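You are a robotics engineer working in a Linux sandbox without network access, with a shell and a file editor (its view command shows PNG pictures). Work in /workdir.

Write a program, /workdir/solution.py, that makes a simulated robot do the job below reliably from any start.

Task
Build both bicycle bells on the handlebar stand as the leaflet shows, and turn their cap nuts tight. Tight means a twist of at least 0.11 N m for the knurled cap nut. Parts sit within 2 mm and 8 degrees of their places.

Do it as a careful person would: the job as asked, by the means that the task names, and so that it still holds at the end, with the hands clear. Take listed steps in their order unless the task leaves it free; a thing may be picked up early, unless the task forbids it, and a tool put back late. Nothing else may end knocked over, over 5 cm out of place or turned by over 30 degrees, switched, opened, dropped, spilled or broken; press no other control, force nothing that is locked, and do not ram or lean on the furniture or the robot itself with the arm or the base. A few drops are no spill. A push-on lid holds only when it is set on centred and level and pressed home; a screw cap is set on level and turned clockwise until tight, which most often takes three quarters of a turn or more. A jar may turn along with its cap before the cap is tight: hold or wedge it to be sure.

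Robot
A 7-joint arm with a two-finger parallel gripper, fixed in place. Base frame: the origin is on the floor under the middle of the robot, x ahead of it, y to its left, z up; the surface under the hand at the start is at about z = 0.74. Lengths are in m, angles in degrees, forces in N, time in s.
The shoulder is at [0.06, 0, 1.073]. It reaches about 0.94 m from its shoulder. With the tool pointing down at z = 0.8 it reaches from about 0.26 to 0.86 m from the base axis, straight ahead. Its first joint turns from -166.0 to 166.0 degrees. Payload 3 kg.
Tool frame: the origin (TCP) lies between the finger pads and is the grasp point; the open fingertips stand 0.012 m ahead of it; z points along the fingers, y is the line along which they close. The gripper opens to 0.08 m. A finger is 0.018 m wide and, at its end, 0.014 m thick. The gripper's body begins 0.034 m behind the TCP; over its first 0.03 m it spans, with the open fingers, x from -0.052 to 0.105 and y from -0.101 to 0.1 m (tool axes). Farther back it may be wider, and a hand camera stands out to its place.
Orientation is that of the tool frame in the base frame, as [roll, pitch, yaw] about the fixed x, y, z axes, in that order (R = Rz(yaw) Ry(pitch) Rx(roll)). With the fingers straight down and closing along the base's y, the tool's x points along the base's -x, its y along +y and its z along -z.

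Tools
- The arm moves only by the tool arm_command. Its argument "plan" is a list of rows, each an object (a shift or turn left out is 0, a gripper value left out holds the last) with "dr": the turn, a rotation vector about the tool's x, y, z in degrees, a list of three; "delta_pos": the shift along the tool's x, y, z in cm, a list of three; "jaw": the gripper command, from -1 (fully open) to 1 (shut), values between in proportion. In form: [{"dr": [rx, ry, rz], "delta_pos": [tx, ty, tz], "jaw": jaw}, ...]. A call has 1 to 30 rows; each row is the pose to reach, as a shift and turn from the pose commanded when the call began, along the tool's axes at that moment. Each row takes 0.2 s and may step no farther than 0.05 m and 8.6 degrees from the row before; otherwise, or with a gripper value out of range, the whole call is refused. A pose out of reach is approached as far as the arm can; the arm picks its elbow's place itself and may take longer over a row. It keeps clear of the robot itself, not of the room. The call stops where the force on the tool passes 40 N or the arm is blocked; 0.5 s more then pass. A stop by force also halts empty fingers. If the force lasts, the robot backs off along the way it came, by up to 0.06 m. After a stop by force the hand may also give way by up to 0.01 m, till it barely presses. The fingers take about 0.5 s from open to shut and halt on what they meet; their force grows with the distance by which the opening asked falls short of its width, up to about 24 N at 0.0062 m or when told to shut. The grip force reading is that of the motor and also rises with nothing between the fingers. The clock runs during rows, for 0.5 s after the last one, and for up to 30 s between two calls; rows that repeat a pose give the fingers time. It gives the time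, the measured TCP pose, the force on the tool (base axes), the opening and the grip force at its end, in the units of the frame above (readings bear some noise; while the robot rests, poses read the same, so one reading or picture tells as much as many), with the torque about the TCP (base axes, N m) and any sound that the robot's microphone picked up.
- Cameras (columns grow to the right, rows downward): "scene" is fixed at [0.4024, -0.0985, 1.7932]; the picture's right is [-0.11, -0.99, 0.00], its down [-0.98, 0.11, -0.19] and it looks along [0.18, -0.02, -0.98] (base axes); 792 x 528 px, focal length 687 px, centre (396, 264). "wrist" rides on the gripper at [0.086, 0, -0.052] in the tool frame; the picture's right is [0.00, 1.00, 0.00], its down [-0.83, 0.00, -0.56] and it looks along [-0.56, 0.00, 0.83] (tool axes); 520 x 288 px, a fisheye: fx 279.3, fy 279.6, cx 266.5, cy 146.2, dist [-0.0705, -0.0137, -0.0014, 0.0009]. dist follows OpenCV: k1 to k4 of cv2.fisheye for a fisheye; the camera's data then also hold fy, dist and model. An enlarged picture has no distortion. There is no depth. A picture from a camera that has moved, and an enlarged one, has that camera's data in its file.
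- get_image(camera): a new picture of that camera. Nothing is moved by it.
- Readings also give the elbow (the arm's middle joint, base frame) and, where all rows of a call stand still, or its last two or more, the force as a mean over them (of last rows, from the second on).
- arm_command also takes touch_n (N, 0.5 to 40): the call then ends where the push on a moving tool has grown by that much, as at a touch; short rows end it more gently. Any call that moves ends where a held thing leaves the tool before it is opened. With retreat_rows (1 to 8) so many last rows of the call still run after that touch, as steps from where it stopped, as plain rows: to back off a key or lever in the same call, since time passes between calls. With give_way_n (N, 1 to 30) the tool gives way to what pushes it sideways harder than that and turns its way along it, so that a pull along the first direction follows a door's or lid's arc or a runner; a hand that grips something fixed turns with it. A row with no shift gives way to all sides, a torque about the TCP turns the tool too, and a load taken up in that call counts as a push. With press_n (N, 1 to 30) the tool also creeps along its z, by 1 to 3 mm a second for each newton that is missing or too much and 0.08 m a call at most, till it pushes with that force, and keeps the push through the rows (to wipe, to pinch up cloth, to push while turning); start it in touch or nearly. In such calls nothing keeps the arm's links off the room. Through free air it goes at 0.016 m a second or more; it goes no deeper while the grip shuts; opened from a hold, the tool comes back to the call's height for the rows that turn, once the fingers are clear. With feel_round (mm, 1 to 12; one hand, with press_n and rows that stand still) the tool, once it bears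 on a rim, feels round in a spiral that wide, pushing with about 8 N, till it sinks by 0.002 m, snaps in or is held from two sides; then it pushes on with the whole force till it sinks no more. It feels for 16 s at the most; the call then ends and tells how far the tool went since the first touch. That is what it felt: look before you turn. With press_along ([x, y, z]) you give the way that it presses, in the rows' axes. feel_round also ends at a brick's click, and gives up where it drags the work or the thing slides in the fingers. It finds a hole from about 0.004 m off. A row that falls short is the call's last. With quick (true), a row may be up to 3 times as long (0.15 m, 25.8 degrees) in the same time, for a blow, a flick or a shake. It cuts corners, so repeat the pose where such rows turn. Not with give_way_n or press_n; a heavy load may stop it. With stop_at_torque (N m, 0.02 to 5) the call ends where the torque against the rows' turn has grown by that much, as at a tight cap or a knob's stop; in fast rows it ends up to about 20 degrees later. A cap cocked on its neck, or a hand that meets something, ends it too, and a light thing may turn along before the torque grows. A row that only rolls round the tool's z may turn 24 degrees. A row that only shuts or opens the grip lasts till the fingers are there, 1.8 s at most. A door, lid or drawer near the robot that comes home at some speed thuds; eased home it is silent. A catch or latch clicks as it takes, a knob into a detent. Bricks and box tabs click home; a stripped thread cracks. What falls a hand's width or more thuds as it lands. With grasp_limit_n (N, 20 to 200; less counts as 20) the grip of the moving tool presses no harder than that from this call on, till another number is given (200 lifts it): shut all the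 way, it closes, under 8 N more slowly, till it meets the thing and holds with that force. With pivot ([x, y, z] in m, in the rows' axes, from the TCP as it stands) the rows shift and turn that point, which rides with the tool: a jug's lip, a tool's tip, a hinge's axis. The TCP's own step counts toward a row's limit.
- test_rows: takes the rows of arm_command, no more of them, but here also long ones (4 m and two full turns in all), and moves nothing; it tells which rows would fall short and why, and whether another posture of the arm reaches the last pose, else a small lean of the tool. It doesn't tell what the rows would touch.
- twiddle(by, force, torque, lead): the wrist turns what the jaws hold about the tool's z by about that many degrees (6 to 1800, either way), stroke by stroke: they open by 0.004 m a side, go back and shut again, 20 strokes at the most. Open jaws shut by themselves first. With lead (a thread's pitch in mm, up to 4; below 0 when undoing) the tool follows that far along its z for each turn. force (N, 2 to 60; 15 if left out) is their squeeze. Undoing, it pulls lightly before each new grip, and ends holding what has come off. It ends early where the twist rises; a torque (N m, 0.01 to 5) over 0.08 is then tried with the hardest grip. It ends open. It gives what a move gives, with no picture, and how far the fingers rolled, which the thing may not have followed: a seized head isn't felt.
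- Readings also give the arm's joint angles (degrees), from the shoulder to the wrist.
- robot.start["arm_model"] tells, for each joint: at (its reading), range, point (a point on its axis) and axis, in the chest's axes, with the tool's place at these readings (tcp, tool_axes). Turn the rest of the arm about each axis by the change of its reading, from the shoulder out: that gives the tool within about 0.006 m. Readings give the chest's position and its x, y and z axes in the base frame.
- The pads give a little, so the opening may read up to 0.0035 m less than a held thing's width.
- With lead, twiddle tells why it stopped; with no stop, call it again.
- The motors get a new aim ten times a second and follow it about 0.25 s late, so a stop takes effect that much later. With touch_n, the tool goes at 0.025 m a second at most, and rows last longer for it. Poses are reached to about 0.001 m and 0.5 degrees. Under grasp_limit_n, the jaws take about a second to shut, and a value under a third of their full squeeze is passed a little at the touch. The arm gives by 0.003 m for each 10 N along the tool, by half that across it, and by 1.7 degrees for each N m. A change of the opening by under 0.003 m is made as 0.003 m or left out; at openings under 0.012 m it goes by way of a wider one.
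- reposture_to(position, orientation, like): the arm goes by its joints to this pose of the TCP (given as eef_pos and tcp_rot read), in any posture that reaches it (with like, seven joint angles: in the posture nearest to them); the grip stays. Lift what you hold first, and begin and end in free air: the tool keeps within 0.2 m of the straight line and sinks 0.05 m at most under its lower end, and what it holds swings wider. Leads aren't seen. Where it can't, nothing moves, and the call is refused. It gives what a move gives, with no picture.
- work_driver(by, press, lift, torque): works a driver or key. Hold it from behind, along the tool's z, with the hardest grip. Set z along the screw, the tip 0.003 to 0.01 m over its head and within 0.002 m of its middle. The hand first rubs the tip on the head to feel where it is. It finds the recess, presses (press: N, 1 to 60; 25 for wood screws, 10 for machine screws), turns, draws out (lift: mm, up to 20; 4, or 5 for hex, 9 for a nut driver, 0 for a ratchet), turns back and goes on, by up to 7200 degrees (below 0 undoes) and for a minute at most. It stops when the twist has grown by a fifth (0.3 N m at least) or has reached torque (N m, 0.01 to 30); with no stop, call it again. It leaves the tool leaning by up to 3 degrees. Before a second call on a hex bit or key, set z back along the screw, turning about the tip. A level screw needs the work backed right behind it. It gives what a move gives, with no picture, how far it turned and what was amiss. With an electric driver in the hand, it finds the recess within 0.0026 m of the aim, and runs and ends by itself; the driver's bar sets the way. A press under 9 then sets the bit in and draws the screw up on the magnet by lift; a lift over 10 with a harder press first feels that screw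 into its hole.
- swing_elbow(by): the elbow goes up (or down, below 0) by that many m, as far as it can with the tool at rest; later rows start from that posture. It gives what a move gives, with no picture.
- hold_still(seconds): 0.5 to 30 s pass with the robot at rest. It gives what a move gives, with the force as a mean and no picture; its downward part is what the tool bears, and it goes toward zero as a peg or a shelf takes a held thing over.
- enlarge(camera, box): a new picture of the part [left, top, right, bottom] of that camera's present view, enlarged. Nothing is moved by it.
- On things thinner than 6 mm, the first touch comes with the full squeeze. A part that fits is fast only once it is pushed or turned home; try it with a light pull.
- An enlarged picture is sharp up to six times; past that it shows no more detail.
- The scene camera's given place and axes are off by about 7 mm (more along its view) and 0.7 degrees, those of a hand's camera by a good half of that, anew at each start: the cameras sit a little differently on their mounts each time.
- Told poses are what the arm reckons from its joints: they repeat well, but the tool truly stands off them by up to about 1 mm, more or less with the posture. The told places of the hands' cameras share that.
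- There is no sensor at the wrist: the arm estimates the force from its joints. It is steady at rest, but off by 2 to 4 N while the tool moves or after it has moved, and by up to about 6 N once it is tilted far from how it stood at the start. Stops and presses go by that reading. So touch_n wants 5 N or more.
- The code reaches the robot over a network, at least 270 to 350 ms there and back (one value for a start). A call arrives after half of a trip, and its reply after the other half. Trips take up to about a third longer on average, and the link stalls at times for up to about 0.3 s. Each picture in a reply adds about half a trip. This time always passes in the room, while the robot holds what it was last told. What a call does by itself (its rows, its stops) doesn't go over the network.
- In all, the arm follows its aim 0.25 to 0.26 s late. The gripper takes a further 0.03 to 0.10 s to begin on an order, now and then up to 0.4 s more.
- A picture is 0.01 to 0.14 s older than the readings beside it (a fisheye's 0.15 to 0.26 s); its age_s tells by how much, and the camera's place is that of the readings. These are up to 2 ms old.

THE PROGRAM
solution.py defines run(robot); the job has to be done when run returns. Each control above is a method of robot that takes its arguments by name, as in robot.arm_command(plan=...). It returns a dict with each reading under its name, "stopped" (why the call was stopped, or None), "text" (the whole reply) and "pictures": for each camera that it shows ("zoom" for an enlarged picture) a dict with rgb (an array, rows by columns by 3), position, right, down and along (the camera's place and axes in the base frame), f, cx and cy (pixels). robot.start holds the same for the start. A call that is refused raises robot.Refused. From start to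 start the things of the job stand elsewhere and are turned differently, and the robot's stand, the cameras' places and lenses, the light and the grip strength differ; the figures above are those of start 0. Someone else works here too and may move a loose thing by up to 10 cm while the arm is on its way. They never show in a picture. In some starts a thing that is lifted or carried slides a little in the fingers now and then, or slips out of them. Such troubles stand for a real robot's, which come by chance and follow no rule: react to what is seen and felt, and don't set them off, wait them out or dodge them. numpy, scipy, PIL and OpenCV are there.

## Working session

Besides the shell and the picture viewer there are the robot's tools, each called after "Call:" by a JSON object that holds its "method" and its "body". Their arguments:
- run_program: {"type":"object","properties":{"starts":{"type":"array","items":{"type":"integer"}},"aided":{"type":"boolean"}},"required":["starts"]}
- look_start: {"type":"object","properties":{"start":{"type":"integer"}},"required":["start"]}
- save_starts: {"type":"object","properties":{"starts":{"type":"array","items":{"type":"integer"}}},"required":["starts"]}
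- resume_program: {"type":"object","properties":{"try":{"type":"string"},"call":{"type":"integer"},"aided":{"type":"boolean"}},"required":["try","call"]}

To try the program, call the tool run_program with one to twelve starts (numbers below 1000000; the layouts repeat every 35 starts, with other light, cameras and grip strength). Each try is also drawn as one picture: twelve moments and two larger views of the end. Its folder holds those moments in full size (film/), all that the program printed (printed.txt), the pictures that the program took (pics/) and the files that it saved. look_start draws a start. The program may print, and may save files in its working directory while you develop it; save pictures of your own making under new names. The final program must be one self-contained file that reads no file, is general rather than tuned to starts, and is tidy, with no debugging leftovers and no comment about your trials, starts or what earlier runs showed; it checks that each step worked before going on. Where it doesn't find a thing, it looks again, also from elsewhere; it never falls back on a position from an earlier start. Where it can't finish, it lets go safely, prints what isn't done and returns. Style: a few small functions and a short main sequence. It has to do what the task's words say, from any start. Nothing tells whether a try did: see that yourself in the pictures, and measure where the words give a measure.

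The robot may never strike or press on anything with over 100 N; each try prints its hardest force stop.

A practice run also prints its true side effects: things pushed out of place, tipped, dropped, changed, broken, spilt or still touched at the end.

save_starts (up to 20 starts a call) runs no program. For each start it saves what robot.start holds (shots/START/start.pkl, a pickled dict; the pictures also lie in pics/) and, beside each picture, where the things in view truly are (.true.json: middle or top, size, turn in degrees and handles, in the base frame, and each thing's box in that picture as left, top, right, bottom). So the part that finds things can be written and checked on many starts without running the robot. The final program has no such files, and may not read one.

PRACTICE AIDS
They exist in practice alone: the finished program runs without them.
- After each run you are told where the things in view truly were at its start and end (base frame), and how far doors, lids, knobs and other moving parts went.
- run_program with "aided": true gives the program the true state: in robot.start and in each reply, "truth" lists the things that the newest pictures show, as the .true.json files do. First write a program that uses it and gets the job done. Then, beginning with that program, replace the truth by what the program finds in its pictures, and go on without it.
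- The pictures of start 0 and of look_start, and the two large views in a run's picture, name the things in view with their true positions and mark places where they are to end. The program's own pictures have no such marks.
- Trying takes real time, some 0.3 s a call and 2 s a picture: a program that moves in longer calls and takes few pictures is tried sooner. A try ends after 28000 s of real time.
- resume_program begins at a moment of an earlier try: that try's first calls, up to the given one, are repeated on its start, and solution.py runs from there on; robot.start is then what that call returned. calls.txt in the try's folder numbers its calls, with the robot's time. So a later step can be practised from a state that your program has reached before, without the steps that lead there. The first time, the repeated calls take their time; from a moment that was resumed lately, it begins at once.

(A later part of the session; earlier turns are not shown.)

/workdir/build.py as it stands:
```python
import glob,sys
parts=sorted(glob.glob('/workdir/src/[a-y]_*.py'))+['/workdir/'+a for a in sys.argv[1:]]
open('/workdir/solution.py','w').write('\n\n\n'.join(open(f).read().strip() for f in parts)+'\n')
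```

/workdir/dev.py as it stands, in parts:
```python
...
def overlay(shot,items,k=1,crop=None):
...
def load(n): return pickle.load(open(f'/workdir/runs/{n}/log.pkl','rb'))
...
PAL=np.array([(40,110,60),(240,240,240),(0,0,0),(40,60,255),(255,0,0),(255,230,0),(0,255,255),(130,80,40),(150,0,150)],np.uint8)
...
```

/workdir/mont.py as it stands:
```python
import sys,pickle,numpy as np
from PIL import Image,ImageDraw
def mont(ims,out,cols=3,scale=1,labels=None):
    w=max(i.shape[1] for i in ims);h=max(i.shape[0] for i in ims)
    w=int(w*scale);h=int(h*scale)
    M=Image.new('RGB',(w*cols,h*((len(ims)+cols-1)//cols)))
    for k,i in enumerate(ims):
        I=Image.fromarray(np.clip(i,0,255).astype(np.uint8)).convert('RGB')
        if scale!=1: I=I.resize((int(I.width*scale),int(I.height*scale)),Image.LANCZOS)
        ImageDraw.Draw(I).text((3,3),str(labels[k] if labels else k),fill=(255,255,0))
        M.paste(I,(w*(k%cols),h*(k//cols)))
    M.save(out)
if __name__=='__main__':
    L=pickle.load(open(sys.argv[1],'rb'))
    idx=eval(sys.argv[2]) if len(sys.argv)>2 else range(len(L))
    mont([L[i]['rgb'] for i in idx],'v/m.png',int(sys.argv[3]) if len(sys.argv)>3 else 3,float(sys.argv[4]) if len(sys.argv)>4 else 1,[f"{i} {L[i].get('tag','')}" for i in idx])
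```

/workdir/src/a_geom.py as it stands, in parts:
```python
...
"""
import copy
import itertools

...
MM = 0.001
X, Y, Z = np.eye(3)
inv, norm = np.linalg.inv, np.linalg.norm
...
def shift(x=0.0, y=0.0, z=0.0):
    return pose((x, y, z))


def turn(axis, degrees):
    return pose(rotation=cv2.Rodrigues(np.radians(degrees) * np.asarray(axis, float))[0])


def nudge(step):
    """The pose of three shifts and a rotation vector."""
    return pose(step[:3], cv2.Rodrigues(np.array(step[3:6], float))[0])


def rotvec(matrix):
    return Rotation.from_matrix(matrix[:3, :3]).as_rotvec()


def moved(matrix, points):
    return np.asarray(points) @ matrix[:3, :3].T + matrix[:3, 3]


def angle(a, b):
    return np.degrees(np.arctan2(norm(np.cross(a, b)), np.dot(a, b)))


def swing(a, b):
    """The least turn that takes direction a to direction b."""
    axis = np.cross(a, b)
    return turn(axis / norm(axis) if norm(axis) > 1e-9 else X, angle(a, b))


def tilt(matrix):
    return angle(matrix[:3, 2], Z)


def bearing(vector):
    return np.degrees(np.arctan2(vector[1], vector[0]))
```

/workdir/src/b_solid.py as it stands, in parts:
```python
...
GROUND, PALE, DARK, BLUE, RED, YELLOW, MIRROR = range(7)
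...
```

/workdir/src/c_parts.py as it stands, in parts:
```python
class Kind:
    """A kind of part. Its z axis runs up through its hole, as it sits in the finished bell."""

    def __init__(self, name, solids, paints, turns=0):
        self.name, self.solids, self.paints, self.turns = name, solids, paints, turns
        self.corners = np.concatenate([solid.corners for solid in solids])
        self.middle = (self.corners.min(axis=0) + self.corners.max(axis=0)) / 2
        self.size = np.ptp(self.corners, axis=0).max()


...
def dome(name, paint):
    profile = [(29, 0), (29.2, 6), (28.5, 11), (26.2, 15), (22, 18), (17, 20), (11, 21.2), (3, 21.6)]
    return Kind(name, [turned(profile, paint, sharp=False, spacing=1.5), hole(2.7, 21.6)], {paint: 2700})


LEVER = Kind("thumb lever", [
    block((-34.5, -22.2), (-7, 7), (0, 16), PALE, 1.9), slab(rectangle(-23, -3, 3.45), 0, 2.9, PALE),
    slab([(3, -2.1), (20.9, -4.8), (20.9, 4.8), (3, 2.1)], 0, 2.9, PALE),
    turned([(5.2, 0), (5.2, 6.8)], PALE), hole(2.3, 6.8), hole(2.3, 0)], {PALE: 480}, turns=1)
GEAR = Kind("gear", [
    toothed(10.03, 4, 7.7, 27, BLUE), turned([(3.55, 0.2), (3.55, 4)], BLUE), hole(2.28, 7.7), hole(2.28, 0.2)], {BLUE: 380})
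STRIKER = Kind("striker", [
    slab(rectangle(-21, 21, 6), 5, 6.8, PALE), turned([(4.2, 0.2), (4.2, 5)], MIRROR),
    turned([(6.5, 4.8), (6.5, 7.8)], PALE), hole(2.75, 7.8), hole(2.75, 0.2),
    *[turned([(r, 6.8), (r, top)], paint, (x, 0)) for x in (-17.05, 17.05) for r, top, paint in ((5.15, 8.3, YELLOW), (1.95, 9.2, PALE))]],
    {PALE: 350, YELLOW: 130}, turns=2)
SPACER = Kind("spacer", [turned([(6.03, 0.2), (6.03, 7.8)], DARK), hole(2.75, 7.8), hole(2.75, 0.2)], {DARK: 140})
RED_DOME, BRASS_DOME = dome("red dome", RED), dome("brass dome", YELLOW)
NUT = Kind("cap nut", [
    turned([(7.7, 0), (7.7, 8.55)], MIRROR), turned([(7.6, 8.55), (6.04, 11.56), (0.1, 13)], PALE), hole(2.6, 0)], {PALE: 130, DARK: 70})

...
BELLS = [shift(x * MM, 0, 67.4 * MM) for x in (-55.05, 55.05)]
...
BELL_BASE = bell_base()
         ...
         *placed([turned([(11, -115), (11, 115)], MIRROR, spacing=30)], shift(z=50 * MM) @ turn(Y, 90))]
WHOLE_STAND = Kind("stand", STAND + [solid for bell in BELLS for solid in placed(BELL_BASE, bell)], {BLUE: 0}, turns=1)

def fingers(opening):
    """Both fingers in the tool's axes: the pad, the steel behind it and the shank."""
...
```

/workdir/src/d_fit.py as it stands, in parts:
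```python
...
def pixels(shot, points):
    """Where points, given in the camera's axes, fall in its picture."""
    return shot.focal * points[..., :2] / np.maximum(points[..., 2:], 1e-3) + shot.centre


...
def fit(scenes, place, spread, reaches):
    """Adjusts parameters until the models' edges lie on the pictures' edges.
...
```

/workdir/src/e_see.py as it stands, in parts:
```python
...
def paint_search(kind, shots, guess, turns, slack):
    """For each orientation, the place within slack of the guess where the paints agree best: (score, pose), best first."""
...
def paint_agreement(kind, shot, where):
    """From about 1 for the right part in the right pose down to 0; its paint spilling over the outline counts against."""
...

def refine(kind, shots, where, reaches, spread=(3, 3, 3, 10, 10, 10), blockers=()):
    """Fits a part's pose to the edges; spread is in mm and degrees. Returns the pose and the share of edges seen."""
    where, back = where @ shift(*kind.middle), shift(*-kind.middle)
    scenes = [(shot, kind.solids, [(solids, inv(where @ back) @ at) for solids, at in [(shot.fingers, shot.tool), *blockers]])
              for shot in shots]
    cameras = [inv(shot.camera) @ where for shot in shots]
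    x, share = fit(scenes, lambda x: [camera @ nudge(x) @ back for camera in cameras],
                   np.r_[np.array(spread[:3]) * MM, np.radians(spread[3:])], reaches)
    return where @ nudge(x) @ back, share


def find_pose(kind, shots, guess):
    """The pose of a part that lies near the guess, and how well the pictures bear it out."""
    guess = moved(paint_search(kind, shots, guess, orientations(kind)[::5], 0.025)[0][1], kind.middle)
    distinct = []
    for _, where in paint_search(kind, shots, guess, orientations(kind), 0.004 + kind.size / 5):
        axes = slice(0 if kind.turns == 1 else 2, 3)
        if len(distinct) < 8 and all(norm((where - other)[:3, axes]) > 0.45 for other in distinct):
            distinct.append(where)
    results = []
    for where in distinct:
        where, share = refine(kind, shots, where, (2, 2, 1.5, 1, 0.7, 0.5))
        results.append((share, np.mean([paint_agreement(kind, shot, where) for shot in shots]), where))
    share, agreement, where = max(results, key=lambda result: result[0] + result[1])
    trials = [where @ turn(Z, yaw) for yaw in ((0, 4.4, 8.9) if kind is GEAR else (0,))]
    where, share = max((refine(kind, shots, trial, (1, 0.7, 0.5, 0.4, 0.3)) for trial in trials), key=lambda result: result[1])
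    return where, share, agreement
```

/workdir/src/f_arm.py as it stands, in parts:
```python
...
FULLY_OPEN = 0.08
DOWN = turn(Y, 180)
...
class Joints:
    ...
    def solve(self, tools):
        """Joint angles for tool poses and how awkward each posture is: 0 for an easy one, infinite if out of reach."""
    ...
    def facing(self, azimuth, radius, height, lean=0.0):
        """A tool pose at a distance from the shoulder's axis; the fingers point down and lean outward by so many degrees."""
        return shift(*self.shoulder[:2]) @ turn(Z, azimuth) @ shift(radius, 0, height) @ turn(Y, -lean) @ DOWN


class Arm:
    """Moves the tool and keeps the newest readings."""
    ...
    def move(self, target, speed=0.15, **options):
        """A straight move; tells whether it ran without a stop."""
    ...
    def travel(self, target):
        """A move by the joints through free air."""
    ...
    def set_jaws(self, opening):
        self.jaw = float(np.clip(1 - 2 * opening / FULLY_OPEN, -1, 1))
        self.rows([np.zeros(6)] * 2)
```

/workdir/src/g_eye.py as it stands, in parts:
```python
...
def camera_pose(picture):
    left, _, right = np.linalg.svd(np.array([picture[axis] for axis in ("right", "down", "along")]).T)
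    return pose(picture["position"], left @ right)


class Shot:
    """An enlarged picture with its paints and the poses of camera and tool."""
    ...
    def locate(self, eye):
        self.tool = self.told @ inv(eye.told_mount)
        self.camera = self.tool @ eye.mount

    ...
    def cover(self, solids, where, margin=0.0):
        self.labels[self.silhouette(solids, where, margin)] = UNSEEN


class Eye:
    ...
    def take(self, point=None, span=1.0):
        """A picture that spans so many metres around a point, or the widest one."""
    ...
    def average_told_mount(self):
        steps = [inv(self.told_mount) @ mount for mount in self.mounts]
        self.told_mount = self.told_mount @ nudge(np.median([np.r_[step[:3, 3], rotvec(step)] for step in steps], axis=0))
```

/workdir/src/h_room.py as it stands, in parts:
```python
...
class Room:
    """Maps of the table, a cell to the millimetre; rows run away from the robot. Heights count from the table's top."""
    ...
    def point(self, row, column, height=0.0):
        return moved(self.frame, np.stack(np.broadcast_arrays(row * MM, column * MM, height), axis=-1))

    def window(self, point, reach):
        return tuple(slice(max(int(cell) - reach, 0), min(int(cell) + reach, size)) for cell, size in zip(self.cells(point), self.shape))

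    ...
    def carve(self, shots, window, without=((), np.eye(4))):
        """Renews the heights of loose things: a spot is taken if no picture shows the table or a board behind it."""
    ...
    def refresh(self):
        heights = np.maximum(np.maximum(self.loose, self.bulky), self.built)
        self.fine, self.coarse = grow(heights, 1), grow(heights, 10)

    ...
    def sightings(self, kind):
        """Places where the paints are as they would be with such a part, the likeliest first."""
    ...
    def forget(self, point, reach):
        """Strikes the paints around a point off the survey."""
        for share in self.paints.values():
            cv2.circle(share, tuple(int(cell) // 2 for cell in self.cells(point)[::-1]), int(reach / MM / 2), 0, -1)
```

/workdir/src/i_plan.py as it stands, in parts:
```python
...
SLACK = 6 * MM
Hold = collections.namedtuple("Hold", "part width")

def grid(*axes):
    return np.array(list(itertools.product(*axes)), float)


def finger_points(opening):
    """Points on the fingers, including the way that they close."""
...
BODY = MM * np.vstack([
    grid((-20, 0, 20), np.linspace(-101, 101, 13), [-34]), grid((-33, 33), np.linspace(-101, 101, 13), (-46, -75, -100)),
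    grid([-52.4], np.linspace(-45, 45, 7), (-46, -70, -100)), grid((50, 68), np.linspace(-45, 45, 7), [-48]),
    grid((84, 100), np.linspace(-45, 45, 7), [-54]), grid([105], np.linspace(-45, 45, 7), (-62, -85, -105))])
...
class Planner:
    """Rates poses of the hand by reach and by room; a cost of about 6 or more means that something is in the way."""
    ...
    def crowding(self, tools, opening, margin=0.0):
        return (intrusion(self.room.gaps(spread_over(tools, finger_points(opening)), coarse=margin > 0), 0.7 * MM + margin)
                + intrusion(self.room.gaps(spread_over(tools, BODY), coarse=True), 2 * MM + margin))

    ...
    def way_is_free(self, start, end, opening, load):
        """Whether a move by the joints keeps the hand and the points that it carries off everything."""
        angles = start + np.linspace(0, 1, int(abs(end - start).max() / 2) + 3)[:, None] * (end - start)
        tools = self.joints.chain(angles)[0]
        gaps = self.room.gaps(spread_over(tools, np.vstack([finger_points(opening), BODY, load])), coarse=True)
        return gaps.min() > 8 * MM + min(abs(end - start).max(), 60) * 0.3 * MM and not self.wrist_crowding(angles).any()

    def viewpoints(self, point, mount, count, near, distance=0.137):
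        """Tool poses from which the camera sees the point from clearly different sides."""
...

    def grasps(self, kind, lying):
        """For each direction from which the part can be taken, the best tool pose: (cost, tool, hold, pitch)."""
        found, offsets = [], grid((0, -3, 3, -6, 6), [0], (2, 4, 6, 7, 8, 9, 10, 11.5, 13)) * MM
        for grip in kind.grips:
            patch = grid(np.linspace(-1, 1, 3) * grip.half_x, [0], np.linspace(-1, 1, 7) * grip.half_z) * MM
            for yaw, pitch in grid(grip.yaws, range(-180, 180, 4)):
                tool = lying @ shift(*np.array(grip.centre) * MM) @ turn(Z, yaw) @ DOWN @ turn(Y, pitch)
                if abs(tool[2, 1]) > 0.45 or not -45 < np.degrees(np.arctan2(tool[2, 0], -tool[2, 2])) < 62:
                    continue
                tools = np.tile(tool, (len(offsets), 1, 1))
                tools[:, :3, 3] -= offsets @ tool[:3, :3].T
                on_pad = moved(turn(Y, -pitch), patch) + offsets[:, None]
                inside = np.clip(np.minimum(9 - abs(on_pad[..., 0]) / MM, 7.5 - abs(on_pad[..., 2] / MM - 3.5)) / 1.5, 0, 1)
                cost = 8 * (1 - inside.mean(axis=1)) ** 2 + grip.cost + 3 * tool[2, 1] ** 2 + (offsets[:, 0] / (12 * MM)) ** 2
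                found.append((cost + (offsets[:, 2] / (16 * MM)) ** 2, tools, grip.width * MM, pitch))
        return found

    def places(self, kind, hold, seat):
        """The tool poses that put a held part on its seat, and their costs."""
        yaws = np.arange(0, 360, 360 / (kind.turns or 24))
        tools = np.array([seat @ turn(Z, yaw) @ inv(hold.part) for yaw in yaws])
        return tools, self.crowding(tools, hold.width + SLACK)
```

```bash
cd /workdir; python - <<'E'
s=open('src/i_plan.py').read()
a=s.index('    def grasps(self')
s=s[:a]+'''    def grasps(self, kind, lying):
        """For each direction from which the part can be taken, the best grasp."""
        found, offsets = [], grid((0, -3, 3, -6, 6), [0], (2, 4, 6, 7, 8, 9, 10, 11.5, 13)) * MM
        level = 0 if kind.turns else bearing(lying[2, :2])
        for grip in kind.grips:
            patch = grid(np.linspace(-1, 1, 3) * grip.half_x, [0], np.linspace(-1, 1, 7) * grip.half_z) * MM
            for yaw, pitch in grid(grip.yaws, range(-180, 180, 4)):
                tool = lying @ shift(*np.array(grip.centre) * MM) @ turn(Z, level + yaw) @ DOWN @ turn(Y, pitch)
                if abs(tool[2, 1]) > 0.45 or not -45 < np.degrees(np.arctan2(tool[2, 0], -tool[2, 2])) < 62:
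                    continue
                on_pad = (moved(turn(Y, -pitch), patch) + offsets[:, None]) / MM
                inside = np.clip(np.minimum(9 - abs(on_pad[..., 0]), 7.6 - abs(on_pad[..., 2] - 3.6)) / 1.5, 0, 1)
                cost = 8 * (1 - inside.mean(axis=1)) ** 2 + ((offsets / (12 * MM, 1, 16 * MM)) ** 2).sum(axis=1) + 3 * tool[2, 1] ** 2
                if kind is NUT and pitch == 0:
                    cost += 20 * (offsets[:, 0] != 0)
                best = np.argsort(cost)[:24]
                tools = np.array([tool @ shift(*-offset) for offset in offsets[best]])
                cost = cost[best] + self.crowding(tools, grip.width * MM + SLACK)
                found.append(Grasp(cost.min(), tools[cost.argmin()], inv(tools[cost.argmin()]) @ lying, grip))
        strain = self.strain(np.array([grasp.tool for grasp in found]))
        return [grasp._replace(cost=grasp.cost + extra) for grasp, extra in zip(found, strain) if extra < np.inf]

    def seating(self, kind, held, width, seat):
        """The cost of putting a held part on its seat, and the best turn for it there."""
        seats = np.array([seat @ turn(Z, yaw) for yaw in np.arange(0, 360, 360 / (kind.turns or 24))])
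        tools, pitch = seats @ inv(held), angle(held[:3, 2], -Z)
        cost = self.crowding(tools, width + SLACK) + self.strain(tools) + (pitch / 20) ** 2
        cost += np.array([angle(tool[:3, 0], self.joints.shoulder - seat[:3, 3]) for tool in tools]) / 400
        if kind is LEVER:
            cost += 1.5 * (held[0, 0] < 0)
        if kind is NUT:
            cost += 30 * (pitch > 5 or norm(held[:2, 3]) > 1.5 * MM)
        return cost.min(), seats[cost.argmin()]

    def release(self, kind, held, width):
        """The cost of letting a held part go as upright as can be, and the tool's pose for it over the origin."""
        leans = np.arange(-48, 66, 1.5)
        downs = np.c_[-np.sin(np.radians(leans)), 0 * leans, np.cos(np.radians(leans))]
        part = (moved(held, kind.corners) @ downs.T).max(axis=0) + 0.5 * MM
        heights = np.max([part, (finger_points(width) @ downs.T).max(axis=0) + MM, (BODY @ downs.T).max(axis=0) + 2.5 * MM], axis=0)
        cost = np.degrees(np.arccos(np.clip(-downs @ held[:3, 2], -1, 1))) / 7 + ((heights - part) / MM) ** 2 / 25 + abs(leans) / 100
        tool = DOWN @ turn(Y, leans[cost.argmin()])
        return cost.min(), shift(*-moved(tool @ held, kind.middle)[:2], heights[cost.argmin()]) @ tool

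    def choose_grasp(self, kind, lying, seat, failed):
        """The best grasp, and whether it leads straight to the seat. Grasps like those that failed cost more."""
        options, grasps = [], self.grasps(kind, lying)
        grasps = sorted(((grasp.cost + sum(4 for tool in failed if norm((tool - grasp.tool)[:3, 2]) < 0.3 and
                                           abs(tool[:3, 1] @ grasp.tool[:3, 1]) > 0.9), grasp) for grasp in grasps),
                        key=lambda item: item[0] + (angle(item[1].held[:3, 2], -Z) / 20) ** 2)
        for cost, grasp in [item for item in grasps if item[1].grip.seats][:40]:
            options.append((cost + self.seating(kind, grasp.held, grasp.grip.width * MM, seat)[0], grasp, True))
        for cost, grasp in grasps[:300]:
            options.append((cost + 7 + self.release(kind, grasp.held, grasp.grip.width * MM)[0], grasp, False))
        return min(options, key=lambda option: option[0], default=(0, None, False))

    def free_spot(self, kind, held, width, near):
        """A tool pose for letting a held part go on a clear patch of the table."""
        clear = cv2.distanceTransform(np.uint8(self.room.table & (self.room.fine < 5 * MM)), cv2.DIST_L2, 3)[::20, ::20] * MM
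        rows, columns = np.nonzero(clear > 0.025)
        spots = self.room.point(20 * rows, 20 * columns)
        cost = (np.maximum(0.075 - clear[rows, columns], 0) * 80 + norm(spots - near, axis=1) * 2
                + abs(norm((spots - self.joints.shoulder)[:, :2], axis=1) - 0.58) * 12)
        best, release = np.argsort(cost)[:25], self.release(kind, held, width)[1]
        tools = np.array([shift(*spot) @ turn(Z, yaw) @ release for spot in spots[best] for yaw in range(0, 360, 30)])
        return tools[(np.repeat(cost[best], 12) + self.crowding(tools, width + 2 * SLACK) + 2 * self.strain(tools)).argmin()]
'''
s=s.replace('Hold = collections.namedtuple("Hold", "part width")','Grasp = collections.namedtuple("Grasp", "cost tool held grip")')
open('src/i_plan.py','w').write(s)
s=open('src/a_geom.py').read()
s=s.replace("import copy\n","import collections\nimport copy\n")
open('src/a_geom.py','w').write(s)
s=open('src/c_parts.py').read()
s=s.replace('''    def __init__(self, name, solids, paints, turns=0):
        self.name, self.solids, self.paints, self.turns = name, solids, paints, turns
''','''    def __init__(self, name, solids, paints, grips, turns=0):
        self.name, self.solids, self.paints, self.grips, self.turns = name, solids, paints, grips, turns
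''')
s=s.replace('class Kind:','''# Where the pads may take a part: the middle between them, their distance, half the extent of what they touch,
# the turns about the part's axis, and whether the part is held surely enough to be seated.
Grip = collections.namedtuple("Grip", "centre width half_x half_z yaws seats")


def round_grip(height, width, half_z):
    return [Grip((0, 0, height), width, 0.5, half_z, range(0, 360, 15), True)]


class Kind:''')
s=s.replace("{paint: 2700})","{paint: 2700}, round_grip(5, 58, 3))")
s=s.replace("{PALE: 480}, turns=1","{PALE: 480},\n    [Grip((-28.3, 0, 8), 14, 4, 4, (0, 180), True), Grip((-6.8, 0, 2), 55.4, 3.5, 2, (90, 270), False)], turns=1")
s=s.replace("{BLUE: 380})","{BLUE: 380}, round_grip(5.9, 21, 1.8))")
s=s.replace("{PALE: 350, YELLOW: 130}, turns=2","{PALE: 350, YELLOW: 130}, [Grip((0, 0, 6.3), 13, 2, 1.5, (0, 180), True), Grip((0, 0, 6.7), 44, 2, 1.6, (90, 270), False)], turns=2")
s=s.replace("{DARK: 140})","{DARK: 140}, round_grip(4.5, 12, 3))").replace("{PALE: 130, DARK: 70})","{PALE: 130, DARK: 70}, round_grip(5.5, 15.4, 3))").replace("{BLUE: 0}, turns=1","{BLUE: 0}, [], turns=1")
open('src/c_parts.py','w').write(s)
s=open('src/e_see.py').read()
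a=s.index('def refine('); b=s.index('def find_pose(')
s=s[:a]+'''def refine(kind, shots, where, reaches, spread=(3, 3, 10), blockers=()):
    """Fits a part's pose to the edges. Returns the pose and the share of edges seen.

    spread tells how far off the pose may be: across and along the first line of sight in mm, and in degrees.
    """
    middle = moved(where, kind.middle)
    axes = shift(*middle) @ swing(Z, middle - shots[0].camera[:3, 3])
    scenes = [(shot, kind.solids, [(solids, inv(where) @ at) for solids, at in [(shot.fingers, shot.tool), *blockers]]) for shot in shots]
    cameras, back = [inv(shot.camera) @ axes for shot in shots], inv(axes) @ where
    x, share = fit(scenes, lambda x: [camera @ nudge(x) @ back for camera in cameras],
                   [spread[0] * MM, spread[0] * MM, spread[1] * MM, *np.radians([spread[2]] * 3)], reaches)
    return axes @ nudge(x) @ back, share


'''+s[b:]
open('src/e_see.py','w').write(s)
E
cat > src/j_work.py <<'E'
# ---------------------------------------------------------------- getting about and finding things

NOTHING = np.zeros((0, 3))
BASE = Kind("bell base", BELL_BASE, {}, [])


def raised(tool, by):
    return shift(z=by) @ tool


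class Scout:
    """Moves the hand about over the table and finds the stand and the parts."""

    def __init__(self, robot):
        self.arm = Arm(robot)
        self.eye, self.joints, self.load, self.fitted = Eye(self.arm), self.arm.joints, NOTHING, []
        self.stand = self.room = self.planner = None

    def go(self, target):
        """Goes to a pose in free air by the lowest way that is clear."""
        for floor in self.room.frame[2, 3] + np.array([0, 0.06, 0.09, 0.12, 0.15, 0.18, 0.22, 0.26, 0.32]):
            ends = [self.lifted(tool, floor) for tool in (self.arm.tool, target)]
            angles, strain = self.joints.solve(ends)
            start = self.arm.angles if ends[0] is self.arm.tool or strain[0] == np.inf else angles[0]
            if strain[1] < np.inf and self.planner.way_is_free(start, angles[1], max(self.arm.opening, 0.02), self.load):
                break
        return ((ends[0] is self.arm.tool or self.arm.move(ends[0], 0.1)) and self.arm.travel(ends[1])
                and (ends[1] is target or self.arm.move(target, 0.1)))

    def lifted(self, tool, floor):
        """The pose brought up to the floor; high and far out it is also drawn in, to stay in reach."""
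        if tool[2, 3] >= floor:
            return tool
        outward = (tool[:3, 3] - self.joints.shoulder) * (1, 1, 0)
        pull = np.clip(floor - self.room.frame[2, 3] - 0.15, 0, max(norm(outward) - 0.6, 0))
        return shift(*-pull * outward / norm(outward)) @ raised(tool, floor - tool[2, 3])

    def overview(self, azimuth, radius=0.62):
        target = self.joints.facing(azimuth, radius, 1.09, -24)
        self.go(target) if self.planner else self.arm.travel(target)
        return self.eye.take()

    def spot_stand(self):
        """The stand's rough pose; the search begins where the scene camera points."""
        scene, level = camera_pose(self.arm.robot.start["pictures"]["scene"]), 0.74
        azimuth = bearing(scene[:3, 3] + scene[:3, 2] * (level - scene[2, 3]) / scene[2, 2] - self.joints.shoulder)
        results = []
        for offset in (0, -16, 16, -32, 32):
            shot = self.overview(azimuth + offset)
            guess = self.joints.facing(azimuth + offset, 0.63, level + WHOLE_STAND.middle[2])[:3, 3]
            for _, where in paint_search(WHOLE_STAND, [shot], guess, [turn(Z, yaw) for yaw in range(0, 180, 5)], 0.2)[:2]:
                eye = shot.camera[:3, 3]
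                middle = moved(where, WHOLE_STAND.middle)
                where = shift(*(middle - eye) * (guess - middle)[2] / (middle - eye)[2]) @ where
                for half_turn in (0, 180):
                    start = where @ turn(Z, half_turn)
                    x, _ = fit([(shot, WHOLE_STAND.solids, ())], lambda x: [inv(shot.camera) @ start @ nudge([*x[:3], 0, 0, x[3]])],
                               [0.01, 0.01, 0.002, 0.1], (12, 8, 6, 4, 3))
                    found = start @ nudge([*x[:3], 0, 0, x[3]])
                    inside = abs(pixels(shot, moved(inv(shot.camera) @ found, WHOLE_STAND.corners)) - 260).max() < 260
                    results.append((paint_agreement(WHOLE_STAND, shot, found) - 0.3 * (not inside), found))
            print("stand", [round(r[0], 2) for r in results])
            if max(result[0] for result in results) > 0.5:
                break
        return max(results, key=lambda result: result[0])[1]

    def calibrate(self, stand):
        """Fits the camera's mount and the stand's pose to pictures of both bell plates and of the fingers."""
        azimuth, shots, finger_shots = bearing(stand[:3, 3] - self.joints.shoulder), [], []
        for bell, yaws in zip(BELLS, ((-75, 0, 75), (100, 25, -50))):
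            for yaw, opening in zip(yaws, (0.024, 0.044, 0.064)):
                middle = moved(stand @ bell, 0.02 * Z)
                self.arm.jaw_to(opening)
                self.arm.travel(shift(*middle + 0.075 * Z) @ turn(Z, azimuth + yaw) @ DOWN)
                self.arm.set_jaws(opening)
                shots.append(self.eye.take(middle, 0.1))
                if bell is BELLS[0]:
                    finger_shots.append(self.eye.take(self.arm.tool[:3, 3], opening + 0.035))
        self.eye.average_told_mount()
        mount = self.eye.told_mount
        for shot in shots + finger_shots:
            shot.locate(self.eye)
        hands = [(shot, shot.fingers, ()) for shot in finger_shots]
        x, _ = fit(hands, lambda x: [inv(mount @ shift(*x))] * len(hands), [0.005] * 3, (6, 5, 4, 3, 2, 1.5, 1))
        mount, results = mount @ shift(*x), []
        for where in (stand, stand @ turn(Z, 180)):
            scenes = [(shot, WHOLE_STAND.solids, [(shot.fingers, inv(where) @ shot.tool)]) for shot in shots]
            x, _ = fit(scenes, lambda x: [inv(shot.tool @ mount) @ where @ nudge(x) for shot in shots],
                       [0.01, 0.01, 0.003, 1e-4, 1e-4, 0.03], (8, 6, 4, 3, 2))
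            where = where @ nudge(x)
            x, share = fit(scenes + hands, lambda x: [inv(shot.tool @ mount @ nudge(x[:6])) @ where @ nudge(x[6:]) for shot in shots]
                           + [inv(mount @ nudge(x[:6]))] * len(hands), [0.002] * 3 + [0.007] * 3 + [0.003] * 3 + [0.001, 0.001, 0.01], (2, 1.5, 1, 0.7, 0.5))
            results.append((share, mount @ nudge(x[:6]), where @ nudge(x[6:])))
        print("calibration", [round(r[0], 2) for r in results])
        share, self.eye.mount, self.stand = max(results, key=lambda result: result[0])
        return share

    def set_up(self):
        self.calibrate(self.spot_stand())
        frame = shift(*self.joints.shoulder[:2], self.stand[2, 3]) @ turn(Z, bearing(self.stand[:3, 3] - self.joints.shoulder))
        self.room = Room(frame)
        self.room.add(WHOLE_STAND.solids, self.stand)
        self.arm.move(raised(self.arm.tool, 0.06))
        self.arm.set_jaws(FULLY_OPEN)
        self.survey()
        self.planner = Planner(self.joints, self.room)

    def masked(self, shot):
        """The shot with the stand and all that is fitted to it struck out."""
        shot = copy.copy(shot)
        shot.labels = shot.labels.copy()
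        for solids, where in [(WHOLE_STAND.solids, self.stand), *self.fitted]:
            shot.cover(solids, where, 2 * MM)
        return shot

    def survey(self, offset=0, radius=0.62):
        middle = bearing(self.room.frame[:3, 0])
        sweep = np.array([-36, -18, 0, 18, 36]) * (1 if bearing(self.arm.tool[:3, 3] - self.joints.shoulder) < middle else -1)
        self.room.survey([self.masked(self.overview(middle + offset + azimuth, radius)) for azimuth in sweep])

    def examine(self, kind, guess):
        """Looks closely for a part near the guess. Returns its pose, or None."""
        for _ in range(2):
            shots = []
            for view in self.planner.viewpoints(guess, self.eye.mount, 2, self.arm.tool):
                self.go(view)
                shots.append(self.eye.take(guess, kind.size + 0.06))
            where, share, agreement = find_pose(kind, shots, guess)
            print(" examine", kind.name, guess.round(3), "share %.2f agreement %.2f tilt %.0f" % (share, agreement, tilt(where)), moved(where, kind.middle).round(4))
            if agreement < 0.3:
                return None
            if norm(moved(where, kind.middle) - guess) < 0.02:
                break
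            guess = moved(where, kind.middle)
        if share < 0.25 or agreement < 0.55:
            return None
        self.room.carve([self.masked(shot) for shot in shots], self.room.window(guess, 75), (kind.solids, where))
        self.room.refresh()
        return where

    def find(self, kind, hints):
        """Finds a part: first at the hints, then where the survey shows one, then with new surveys from elsewhere."""
        for fresh in (None, (0, 0.62), (9, 0.7), (-9, 0.52)):
            if fresh:
                self.survey(*fresh)
            for guess in ([] if fresh else hints) + self.room.sightings(kind)[:4]:
                where = self.examine(kind, guess)
                if where is not None:
                    return where
        return None
E
python - <<'E'
s=open('/workdir/src/j_work.py').read()
s=s.replace("                self.arm.jaw_to(opening)\n","")
open('/workdir/src/j_work.py','w').write(s)
E
cat > x/debug.py <<'E'
import pickle,time
LOG=[]
def _wrap():
    init=Shot.__init__
    def new(self,picture,eye):
        init(self,picture,eye)
        self.n=len(LOG)
        LOG.append(dict(picture,grip=eye.arm.opening,tcp=(self.tool[:3,3],self.tool[:3,:3]),q=eye.arm.angles,t=eye.arm.reply['time_s'],told_mount=eye.told_mount,mount=eye.mount,table=eye.table,fits=[]))
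    Shot.__init__=new
    global refine
    old=refine
    def refine(kind,shots,where,reaches,*a,**k):
        r=old(kind,shots,where,reaches,*a,**k)
        if sys._getframe(1).f_code.co_name not in('find_pose','<genexpr>'):
            for s in shots: LOG[s.n]['fits'].append((kind.name,where,r[0],r[1],s.camera))
        return r
    global find_pose
    oldf=find_pose
    def find_pose(kind,shots,guess,*a,**k):
        r=oldf(kind,shots,guess,*a,**k)
        for s in shots: LOG[s.n]['fits'].append((kind.name,shift(*guess),r[0],r[1],s.camera))
        return r
    note=Arm.note
    def n2(self,reply):
        ok=note(self,reply)
        if not ok and 'force on the tool changed' not in reply['stopped']: print('  STOP t=%.0f'%reply['time_s'],reply['stopped'][:150])
        for l in reply['text'].split('\n'):
            if any(w in l for w in('leant','sound','thud','click','crack','heard','short')) and not l.startswith('stopped'): print('  NOTE t=%.0f'%reply['time_s'],l[:150])
        return ok
    Arm.note=n2
import sys
_wrap()
np.set_printoptions(precision=4,suppress=True,linewidth=160)
def save(extra=None):
    pickle.dump(LOG,open('log.pkl','wb'))
    if extra is not None: pickle.dump(extra,open('extra.pkl','wb'))
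E
cat > x/t.py <<'E'
def run(robot):
    s=Scout(robot); X={}
    try:
        t0=time.process_time(); s.set_up(); print('setup',s.arm.reply['time_s'],time.process_time()-t0)
        m=inv(s.eye.told_mount)@s.eye.mount; print('mount',m[:3,3]*1e3,np.degrees(rotvec(m)),'stand',s.stand[:3,3],bearing(s.stand[:3,0]),tilt(s.stand))
        X.update(stand=s.stand,room=copy.deepcopy(s.room.__dict__),start={k:v for k,v in robot.start.items() if k!='pictures'})
        X['room']={k:v for k,v in X['room'].items() if k not in('fine','coarse')}
        for kind in (LEVER,GEAR,STRIKER,SPACER,RED_DOME,BRASS_DOME,NUT):
            G=s.room.sightings(kind); print(kind.name,[g[:2].round(3).tolist() for g in G[:4]])
            for g in G[:1 if 'dome' in kind.name else 2]:
                w=s.examine(kind,g)
                if w is not None: s.room.forget(moved(w,kind.middle),kind.size/2)
        print('end',s.arm.reply['time_s'],time.process_time()-t0)
    finally: save(X)
E
python build.py x/debug.py x/t.py; python -c "import solution"
```

```text
(no output)
```

Call:
{"method": "run_program", "body": {"starts": [0,21,3]}}

```text
start 0: the program ran to its end; ended at 190 s after 97 calls; force stops 1, the hardest at 86 N; side effects: none; picture: runs/010_start0/film.png
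truly, at the start (base frame, m): bell stand middle [0.659, -0.195, 0.791], turned 31.0 degrees; thumb lever middle [0.695, -0.027, 0.758], turned 46.0 degrees; bell gear middle [0.525, 0.073, 0.744], turned -17.0 degrees; bell striker middle [0.58, -0.024, 0.755], turned 24.0 degrees; bell spacer middle [0.487, 0.009, 0.744], turned 173.0 degrees; red bell dome middle [0.679, -0.403, 0.76], turned -107.0 degrees; thumb lever middle [0.628, 0.175, 0.746], turned -5.0 degrees; bell gear middle [0.631, 0.076, 0.754], turned 162.0 degrees; bell striker middle [0.578, 0.119, 0.755], turned 169.0 degrees; bell spacer middle [0.722, 0.145, 0.744], turned -27.0 degrees; brass bell dome middle [0.659, -0.55, 0.76], turned -161.0 degrees; knurled cap nut middle [0.634, -0.481, 0.756], turned 170.0 degrees; knurled cap nut middle [0.596, -0.537, 0.756], turned 179.0 degrees; bell works board middle [0.62, 0.05, 0.748], turned -90.0 degrees; orange t-shirt middle [0.779, 0.27, 0.772], its own corners (two of the hem, then the upper outer ends) [[0.764, 0.355, 0.742], [0.783, 0.278, 0.741], [0.681, 0.221, 0.741], [0.853, 0.326, 0.741]], the middle of its top edge [0.751, 0.18, 0.742], 21% lying open
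truly, at the end (base frame, m): bell stand middle [0.659, -0.195, 0.791], turned 31.0 degrees; thumb lever middle [0.695, -0.027, 0.758], turned 46.0 degrees; bell gear middle [0.525, 0.073, 0.744], turned -17.0 degrees; bell striker middle [0.58, -0.024, 0.755], turned 24.0 degrees; bell spacer middle [0.487, 0.009, 0.744], turned 173.0 degrees; red bell dome middle [0.679, -0.403, 0.76], turned -107.0 degrees; thumb lever middle [0.628, 0.175, 0.746], turned -5.0 degrees; bell gear middle [0.631, 0.076, 0.754], turned 162.0 degrees; bell striker middle [0.578, 0.119, 0.755], turned 169.0 degrees; bell spacer middle [0.722, 0.145, 0.744], turned -27.0 degrees; brass bell dome middle [0.659, -0.55, 0.76], turned -161.0 degrees; knurled cap nut middle [0.634, -0.481, 0.756], turned 170.0 degrees; knurled cap nut middle [0.596, -0.537, 0.756], turned 179.0 degrees; dome board middle [0.613, -0.463, 0.745], turned -91.0 degrees; bell leaflet middle [0.915, -0.189, 0.873], turned -89.0 degrees
stand [np.float64(0.94), np.float64(0.91), np.float64(0.94), np.float64(0.91)]
calibration [np.float64(0.3), np.float64(0.2)]
setup 53.6 4.677466841
mount [ 2.2565 -0.6449 -0.8529] [ 0.1838  0.0715 -0.2142] stand [ 0.6588 -0.1951  0.7403] 31.385232963551307 0.03707493999944768
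thumb lever [[0.613, 0.173], [0.426, -0.82], [0.575, 0.12], [0.689, -0.032]]
 examine thumb lever [0.613 0.173 0.75 ] share 0.63 agreement 0.86 tilt 90 [0.6278 0.1749 0.7456]
  STOP t=79 the force on the tool passed its limit at 86 N (the readings are from after the stop); the commanded pose is now the measured one
 examine thumb lever [ 0.426 -0.82   0.75 ] share 0.00 agreement 0.39 tilt 100 [ 0.4811 -1.045   0.5898]
 examine thumb lever [ 0.481 -1.045  0.59 ] share 0.00 agreement 0.83 tilt 100 [ 0.2712 -0.567   1.0641]
gear [[0.526, 0.073], [0.632, 0.077]]
 examine gear [0.526 0.073 0.75 ] share 0.35 agreement 0.84 tilt 176 [0.5251 0.0726 0.7436]
 examine gear [0.632 0.077 0.75 ] share 0.43 agreement 0.84 tilt 3 [0.6311 0.0762 0.7538]
striker [[0.578, -0.024], [0.577, 0.12], [0.855, -0.038], [0.426, -0.82]]
 examine striker [ 0.578 -0.024  0.75 ] share 0.62 agreement 0.78 tilt 0 [ 0.5802 -0.0237  0.7553]
 examine striker [0.577 0.12  0.75 ] share 0.64 agreement 0.75 tilt 1 [0.5779 0.1191 0.7554]
spacer [[0.719, 0.145], [0.49, 0.009], [0.388, -0.769], [0.368, -0.753]]
 examine spacer [0.719 0.145 0.75 ] share 0.66 agreement 0.78 tilt 179 [0.7217 0.1449 0.7435]
 examine spacer [0.49  0.009 0.75 ] share 0.68 agreement 0.81 tilt 1 [0.4873 0.009  0.7431]
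red dome [[0.679, -0.406], [0.761, 0.194]]
 examine red dome [ 0.679 -0.406  0.75 ] share 0.43 agreement 0.90 tilt 15 [ 0.6795 -0.4033  0.7608]
brass dome [[0.661, -0.551]]
 examine brass dome [ 0.661 -0.551  0.75 ] share 0.45 agreement 0.89 tilt 18 [ 0.6585 -0.5503  0.7598]
cap nut [[0.599, -0.54], [0.637, -0.482], [0.701, -0.022], [0.853, -0.038]]
 examine cap nut [ 0.599 -0.54   0.75 ] share 0.59 agreement 0.76 tilt 2 [ 0.5962 -0.537   0.7563]
 examine cap nut [ 0.637 -0.482  0.75 ] share 0.59 agreement 0.73 tilt 3 [ 0.6337 -0.4815  0.7561]
end 188.8 20.914547824

start 21: the program ran to its end; ended at 183 s after 101 calls; force stops 0; side effects: none; picture: runs/010_start21/film.png
truly, at the start (base frame, m): bell stand middle [0.559, 0.47, 0.791], turned -170.0 degrees; thumb lever middle [0.326, 0.72, 0.758], turned 163.0 degrees; bell gear middle [0.372, 0.667, 0.754], turned 141.0 degrees; bell striker middle [0.349, 0.628, 0.746], turned -43.0 degrees; bell spacer middle [0.323, 0.567, 0.744], turned 122.0 degrees; red bell dome middle [0.778, 0.39, 0.761], turned 28.0 degrees; thumb lever middle [0.395, 0.793, 0.76], turned 178.0 degrees; bell gear middle [0.447, 0.693, 0.755], turned 57.0 degrees; bell striker middle [0.45, 0.608, 0.755], turned 142.0 degrees; bell spacer middle [0.39, 0.712, 0.754], turned 26.0 degrees; brass bell dome middle [0.705, 0.323, 0.761], turned 133.0 degrees; knurled cap nut middle [0.807, 0.295, 0.756], turned -82.0 degrees; knurled cap nut middle [0.681, 0.398, 0.746], turned -144.0 degrees
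truly, at the end (base frame, m): bell stand middle [0.559, 0.47, 0.791], turned -170.0 degrees; thumb lever middle [0.326, 0.72, 0.758], turned 163.0 degrees; bell gear middle [0.372, 0.667, 0.754], turned 141.0 degrees; bell striker middle [0.349, 0.628, 0.746], turned -43.0 degrees; bell spacer middle [0.323, 0.567, 0.744], turned 122.0 degrees; red bell dome middle [0.778, 0.39, 0.761], turned 28.0 degrees; thumb lever middle [0.395, 0.793, 0.76], turned 178.0 degrees; bell gear middle [0.447, 0.693, 0.755], turned 57.0 degrees; bell striker middle [0.45, 0.608, 0.755], turned 142.0 degrees; bell spacer middle [0.39, 0.712, 0.754], turned 26.0 degrees; brass bell dome middle [0.705, 0.323, 0.761], turned 133.0 degrees; knurled cap nut middle [0.807, 0.295, 0.756], turned -82.0 degrees; knurled cap nut middle [0.681, 0.398, 0.746], turned -144.0 degrees; dome board middle [0.757, 0.323, 0.745], turned -47.0 degrees; bell leaflet middle [0.75, 0.733, 0.873], turned -38.0 degrees
stand [np.float64(0.9), np.float64(0.96), np.float64(0.9), np.float64(0.96)]
calibration [np.float64(0.32), np.float64(0.21)]
setup 51.5 4.50535898
mount [-0.4327  0.124   0.3405] [-0.0997 -0.1038 -0.1667] stand [0.5593 0.4699 0.7394] -169.93989744230407 0.08403075994499958
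thumb lever [[0.339, 0.719], [0.451, 0.609], [0.409, 0.793], [0.585, 0.735]]
 examine thumb lever [0.339 0.719 0.749] share 0.68 agreement 0.93 tilt 0 [0.3261 0.7198 0.7569]
 examine thumb lever [0.451 0.609 0.749] share 0.16 agreement 0.09 tilt 31 [0.4419 0.6127 0.7563]
gear [[0.375, 0.67], [0.449, 0.696]]
 examine gear [0.375 0.67  0.749] share 0.42 agreement 0.82 tilt 3 [0.3721 0.6661 0.7535]
 examine gear [0.449 0.696 0.749] share 0.49 agreement 0.86 tilt 32 [0.4476 0.6934 0.7544]
striker [[0.451, 0.609], [0.409, 0.793], [0.583, 0.737], [0.647, 0.69]]
 examine striker [0.451 0.609 0.749] share 0.72 agreement 0.78 tilt 0 [0.4502 0.6076 0.7544]
 examine striker [0.409 0.793 0.749] share 0.14 agreement 0.40 tilt 173 [0.401  0.7918 0.7548]
spacer [[0.391, 0.713], [0.323, 0.566], [0.693, 0.503], [0.035, 0.826]]
 examine spacer [0.391 0.713 0.749] share 0.61 agreement 0.87 tilt 1 [0.3899 0.7112 0.7529]
 examine spacer [0.323 0.566 0.749] share 0.82 agreement 0.73 tilt 179 [0.3229 0.5666 0.7424]
red dome [[0.782, 0.391]]
 examine red dome [0.782 0.391 0.749] share 0.48 agreement 0.88 tilt 4 [0.7774 0.3894 0.7617]
brass dome [[0.709, 0.325]]
 examine brass dome [0.709 0.325 0.749] share 0.44 agreement 0.92 tilt 1 [0.7055 0.3228 0.7602]
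cap nut [[0.65, 0.687], [0.813, 0.294], [0.682, 0.398], [0.351, 0.628]]
 examine cap nut [0.65  0.687 0.749] share 0.11 agreement 0.19 tilt 59 [0.6673 0.6867 0.7561]
 examine cap nut [0.813 0.294 0.749] share 0.65 agreement 0.82 tilt 0 [0.8076 0.2948 0.755 ]
end 182.1 18.517059831

start 3: the program ran to its end; ended at 201 s after 111 calls; force stops 0; side effects: none; picture: runs/010_start3/film.png
truly, at the start (base frame, m): bell stand middle [0.606, -0.19, 0.791], turned 29.0 degrees; thumb lever middle [0.616, -0.005, 0.758], turned -34.0 degrees; bell gear middle [0.498, 0.087, 0.744], turned -96.0 degrees; bell striker middle [0.535, 0.045, 0.746], turned -153.0 degrees; bell spacer middle [0.571, 0.101, 0.754], turned 115.0 degrees; red bell dome middle [0.583, -0.49, 0.761], turned -25.0 degrees; thumb lever middle [0.598, 0.226, 0.746], turned -6.0 degrees; bell gear middle [0.706, 0.159, 0.744], turned -134.0 degrees; bell striker middle [0.721, 0.042, 0.745], turned -89.0 degrees; bell spacer middle [0.634, 0.175, 0.754], turned 142.0 degrees; brass bell dome middle [0.552, -0.346, 0.759], turned 56.0 degrees; knurled cap nut middle [0.58, -0.43, 0.756], turned -8.0 degrees; knurled cap nut middle [0.656, -0.48, 0.756], turned 43.0 degrees
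truly, at the end (base frame, m): bell stand middle [0.606, -0.19, 0.791], turned 29.0 degrees; thumb lever middle [0.616, -0.005, 0.758], turned -34.0 degrees; bell gear middle [0.498, 0.087, 0.744], turned -96.0 degrees; bell striker middle [0.535, 0.045, 0.746], turned -153.0 degrees; bell spacer middle [0.629, 0.083, 0.754], turned 111.0 degrees; red bell dome middle [0.583, -0.49, 0.761], turned -25.0 degrees; thumb lever middle [0.598, 0.226, 0.746], turned -6.0 degrees; bell gear middle [0.706, 0.159, 0.744], turned -134.0 degrees; bell striker middle [0.721, 0.042, 0.745], turned -89.0 degrees; bell spacer middle [0.634, 0.175, 0.754], turned 142.0 degrees; brass bell dome middle [0.552, -0.346, 0.759], turned 56.0 degrees; knurled cap nut middle [0.58, -0.43, 0.756], turned -8.0 degrees; knurled cap nut middle [0.656, -0.48, 0.756], turned 43.0 degrees; dome board middle [0.617, -0.412, 0.745], turned -88.0 degrees; bell leaflet middle [0.89, -0.267, 0.873], turned -83.0 degrees
stand [np.float64(0.63), np.float64(0.6), np.float64(0.63), np.float64(0.6)]
calibration [np.float64(0.33), np.float64(0.23)]
setup 53.1 4.5390483470000005
mount [ 0.208   0.8986 -2.6661] [ 0.0851 -0.2114  0.2142] stand [ 0.6058 -0.1899  0.7397] 28.623268791222 0.10217287898367476
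thumb lever [[0.583, 0.225], [0.535, 0.044], [0.72, 0.041], [0.606, 0.0]]
 examine thumb lever [0.583 0.225 0.75 ] share 0.66 agreement 0.89 tilt 90 [0.5979 0.2264 0.7452]
 examine thumb lever [0.535 0.044 0.75 ] share 0.17 agreement 0.18 tilt 17 [0.5439 0.0472 0.7513]
gear [[0.499, 0.088], [0.706, 0.159], [0.905, -0.184]]
 examine gear [0.499 0.088 0.75 ] share 0.38 agreement 0.84 tilt 5 [0.4984 0.0875 0.7435]
 examine gear [0.706 0.159 0.75 ] share 0.40 agreement 0.83 tilt 4 [0.706  0.1587 0.7435]
striker [[0.535, 0.044], [0.72, 0.041], [0.603, 0.002], [0.846, -0.049]]
 examine striker [0.535 0.044 0.75 ] share 0.65 agreement 0.74 tilt 17 [0.5346 0.0449 0.7464]
 examine striker [0.72  0.041 0.75 ] share 0.55 agreement 0.93 tilt 171 [0.7217 0.0423 0.7436]
spacer [[0.633, 0.175], [0.57, 0.102], [0.377, -0.763], [0.776, 0.397]]
 examine spacer [0.633 0.175 0.75 ] share 0.71 agreement 0.90 tilt 1 [0.6341 0.1749 0.7524]
 examine spacer [0.57  0.102 0.75 ] share 0.12 agreement -0.29 tilt 53 [0.5451 0.0983 0.7914]
red dome [[0.586, -0.492]]
 examine red dome [ 0.586 -0.492  0.75 ] share 0.44 agreement 0.93 tilt 1 [ 0.583  -0.4902  0.7598]
brass dome [[0.561, -0.35]]
 examine brass dome [ 0.561 -0.35   0.75 ] share 0.48 agreement 0.88 tilt 18 [ 0.5525 -0.3464  0.7581]
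cap nut [[0.66, -0.484], [0.581, -0.431], [0.62, -0.009], [0.85, -0.048]]
 examine cap nut [ 0.66  -0.484  0.75 ] share 0.64 agreement 0.85 tilt 2 [ 0.6564 -0.4806  0.7557]
 examine cap nut [ 0.581 -0.431  0.75 ] share 0.57 agreement 0.69 tilt 2 [ 0.5799 -0.4299  0.7553]
end 200.8 18.201252023
```

```bash
cd /workdir; export OMP_NUM_THREADS=1 OPENBLAS_NUM_THREADS=1; cat >> dev.py <<'E'
KINDS={k.name:k for k in (LEVER,GEAR,STRIKER,SPACER,RED_DOME,BRASS_DOME,NUT,BASE,WHOLE_STAND)}
class NS:
    def __init__(s,**k): s.__dict__.update(k)
def shot_of(p,last=None):
    q=last or p
    s=Shot(p,NS(arm=NS(opening=p['grip']),table=p['table'],told_mount=q['told_mount'],mount=q['mount'])); s.rgb=p['rgb']; s.p=p
    return s
def extra(n): return pickle.load(open(f'/workdir/runs/{n}/extra.pkl','rb'))
def hcol(h):
    return cv2.applyColorMap(np.uint8(np.clip(np.sqrt(np.maximum(h,0)/.1),0,1)*255),cv2.COLORMAP_TURBO)[::-1,::-1,::-1]
def show(L,idx,out='v/m.png',cols=5,size=320,crop=True):
    ims=[]
    for i in idx:
        s=shot_of(L[i]); it=[(KINDS[f[0]].solids,inv(f[4])@f[2],[(s.fingers,inv(f[2])@s.tool)]) for f in L[i]['fits']]
        ims.append(overlay(s,it,2,size) if it and crop else cv2.resize(overlay(s,it,2),(size,size),interpolation=cv2.INTER_AREA))
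    mont(ims,out,cols,1,[f"{i} t{L[i]['t']:.0f} "+' '.join('%.2f'%f[3] for f in L[i]['fits']) for i in idx])
E
cat > t1.py <<'E'
from dev import *
ims=[]
for st in (0,21,3):
    R=extra(f'010_start{st}')['room']
    h=np.maximum(np.maximum(R['loose'],R['bulky']),R['built'])
    ims.append(cv2.resize(hcol(h),None,fx=.52,fy=.52,interpolation=cv2.INTER_AREA))
    im=sum(R['paints'][p][...,None]*np.float32(PAL[p] if p!=DARK else (255,0,255)) for p in R['paints'])+R['table'][::2,::2,None]*np.array([0,40,0])
    ims.append(im[::-1,::-1])
mont(ims,'v/m.png',2)
E
python t1.py
```

```text
(no output)
```

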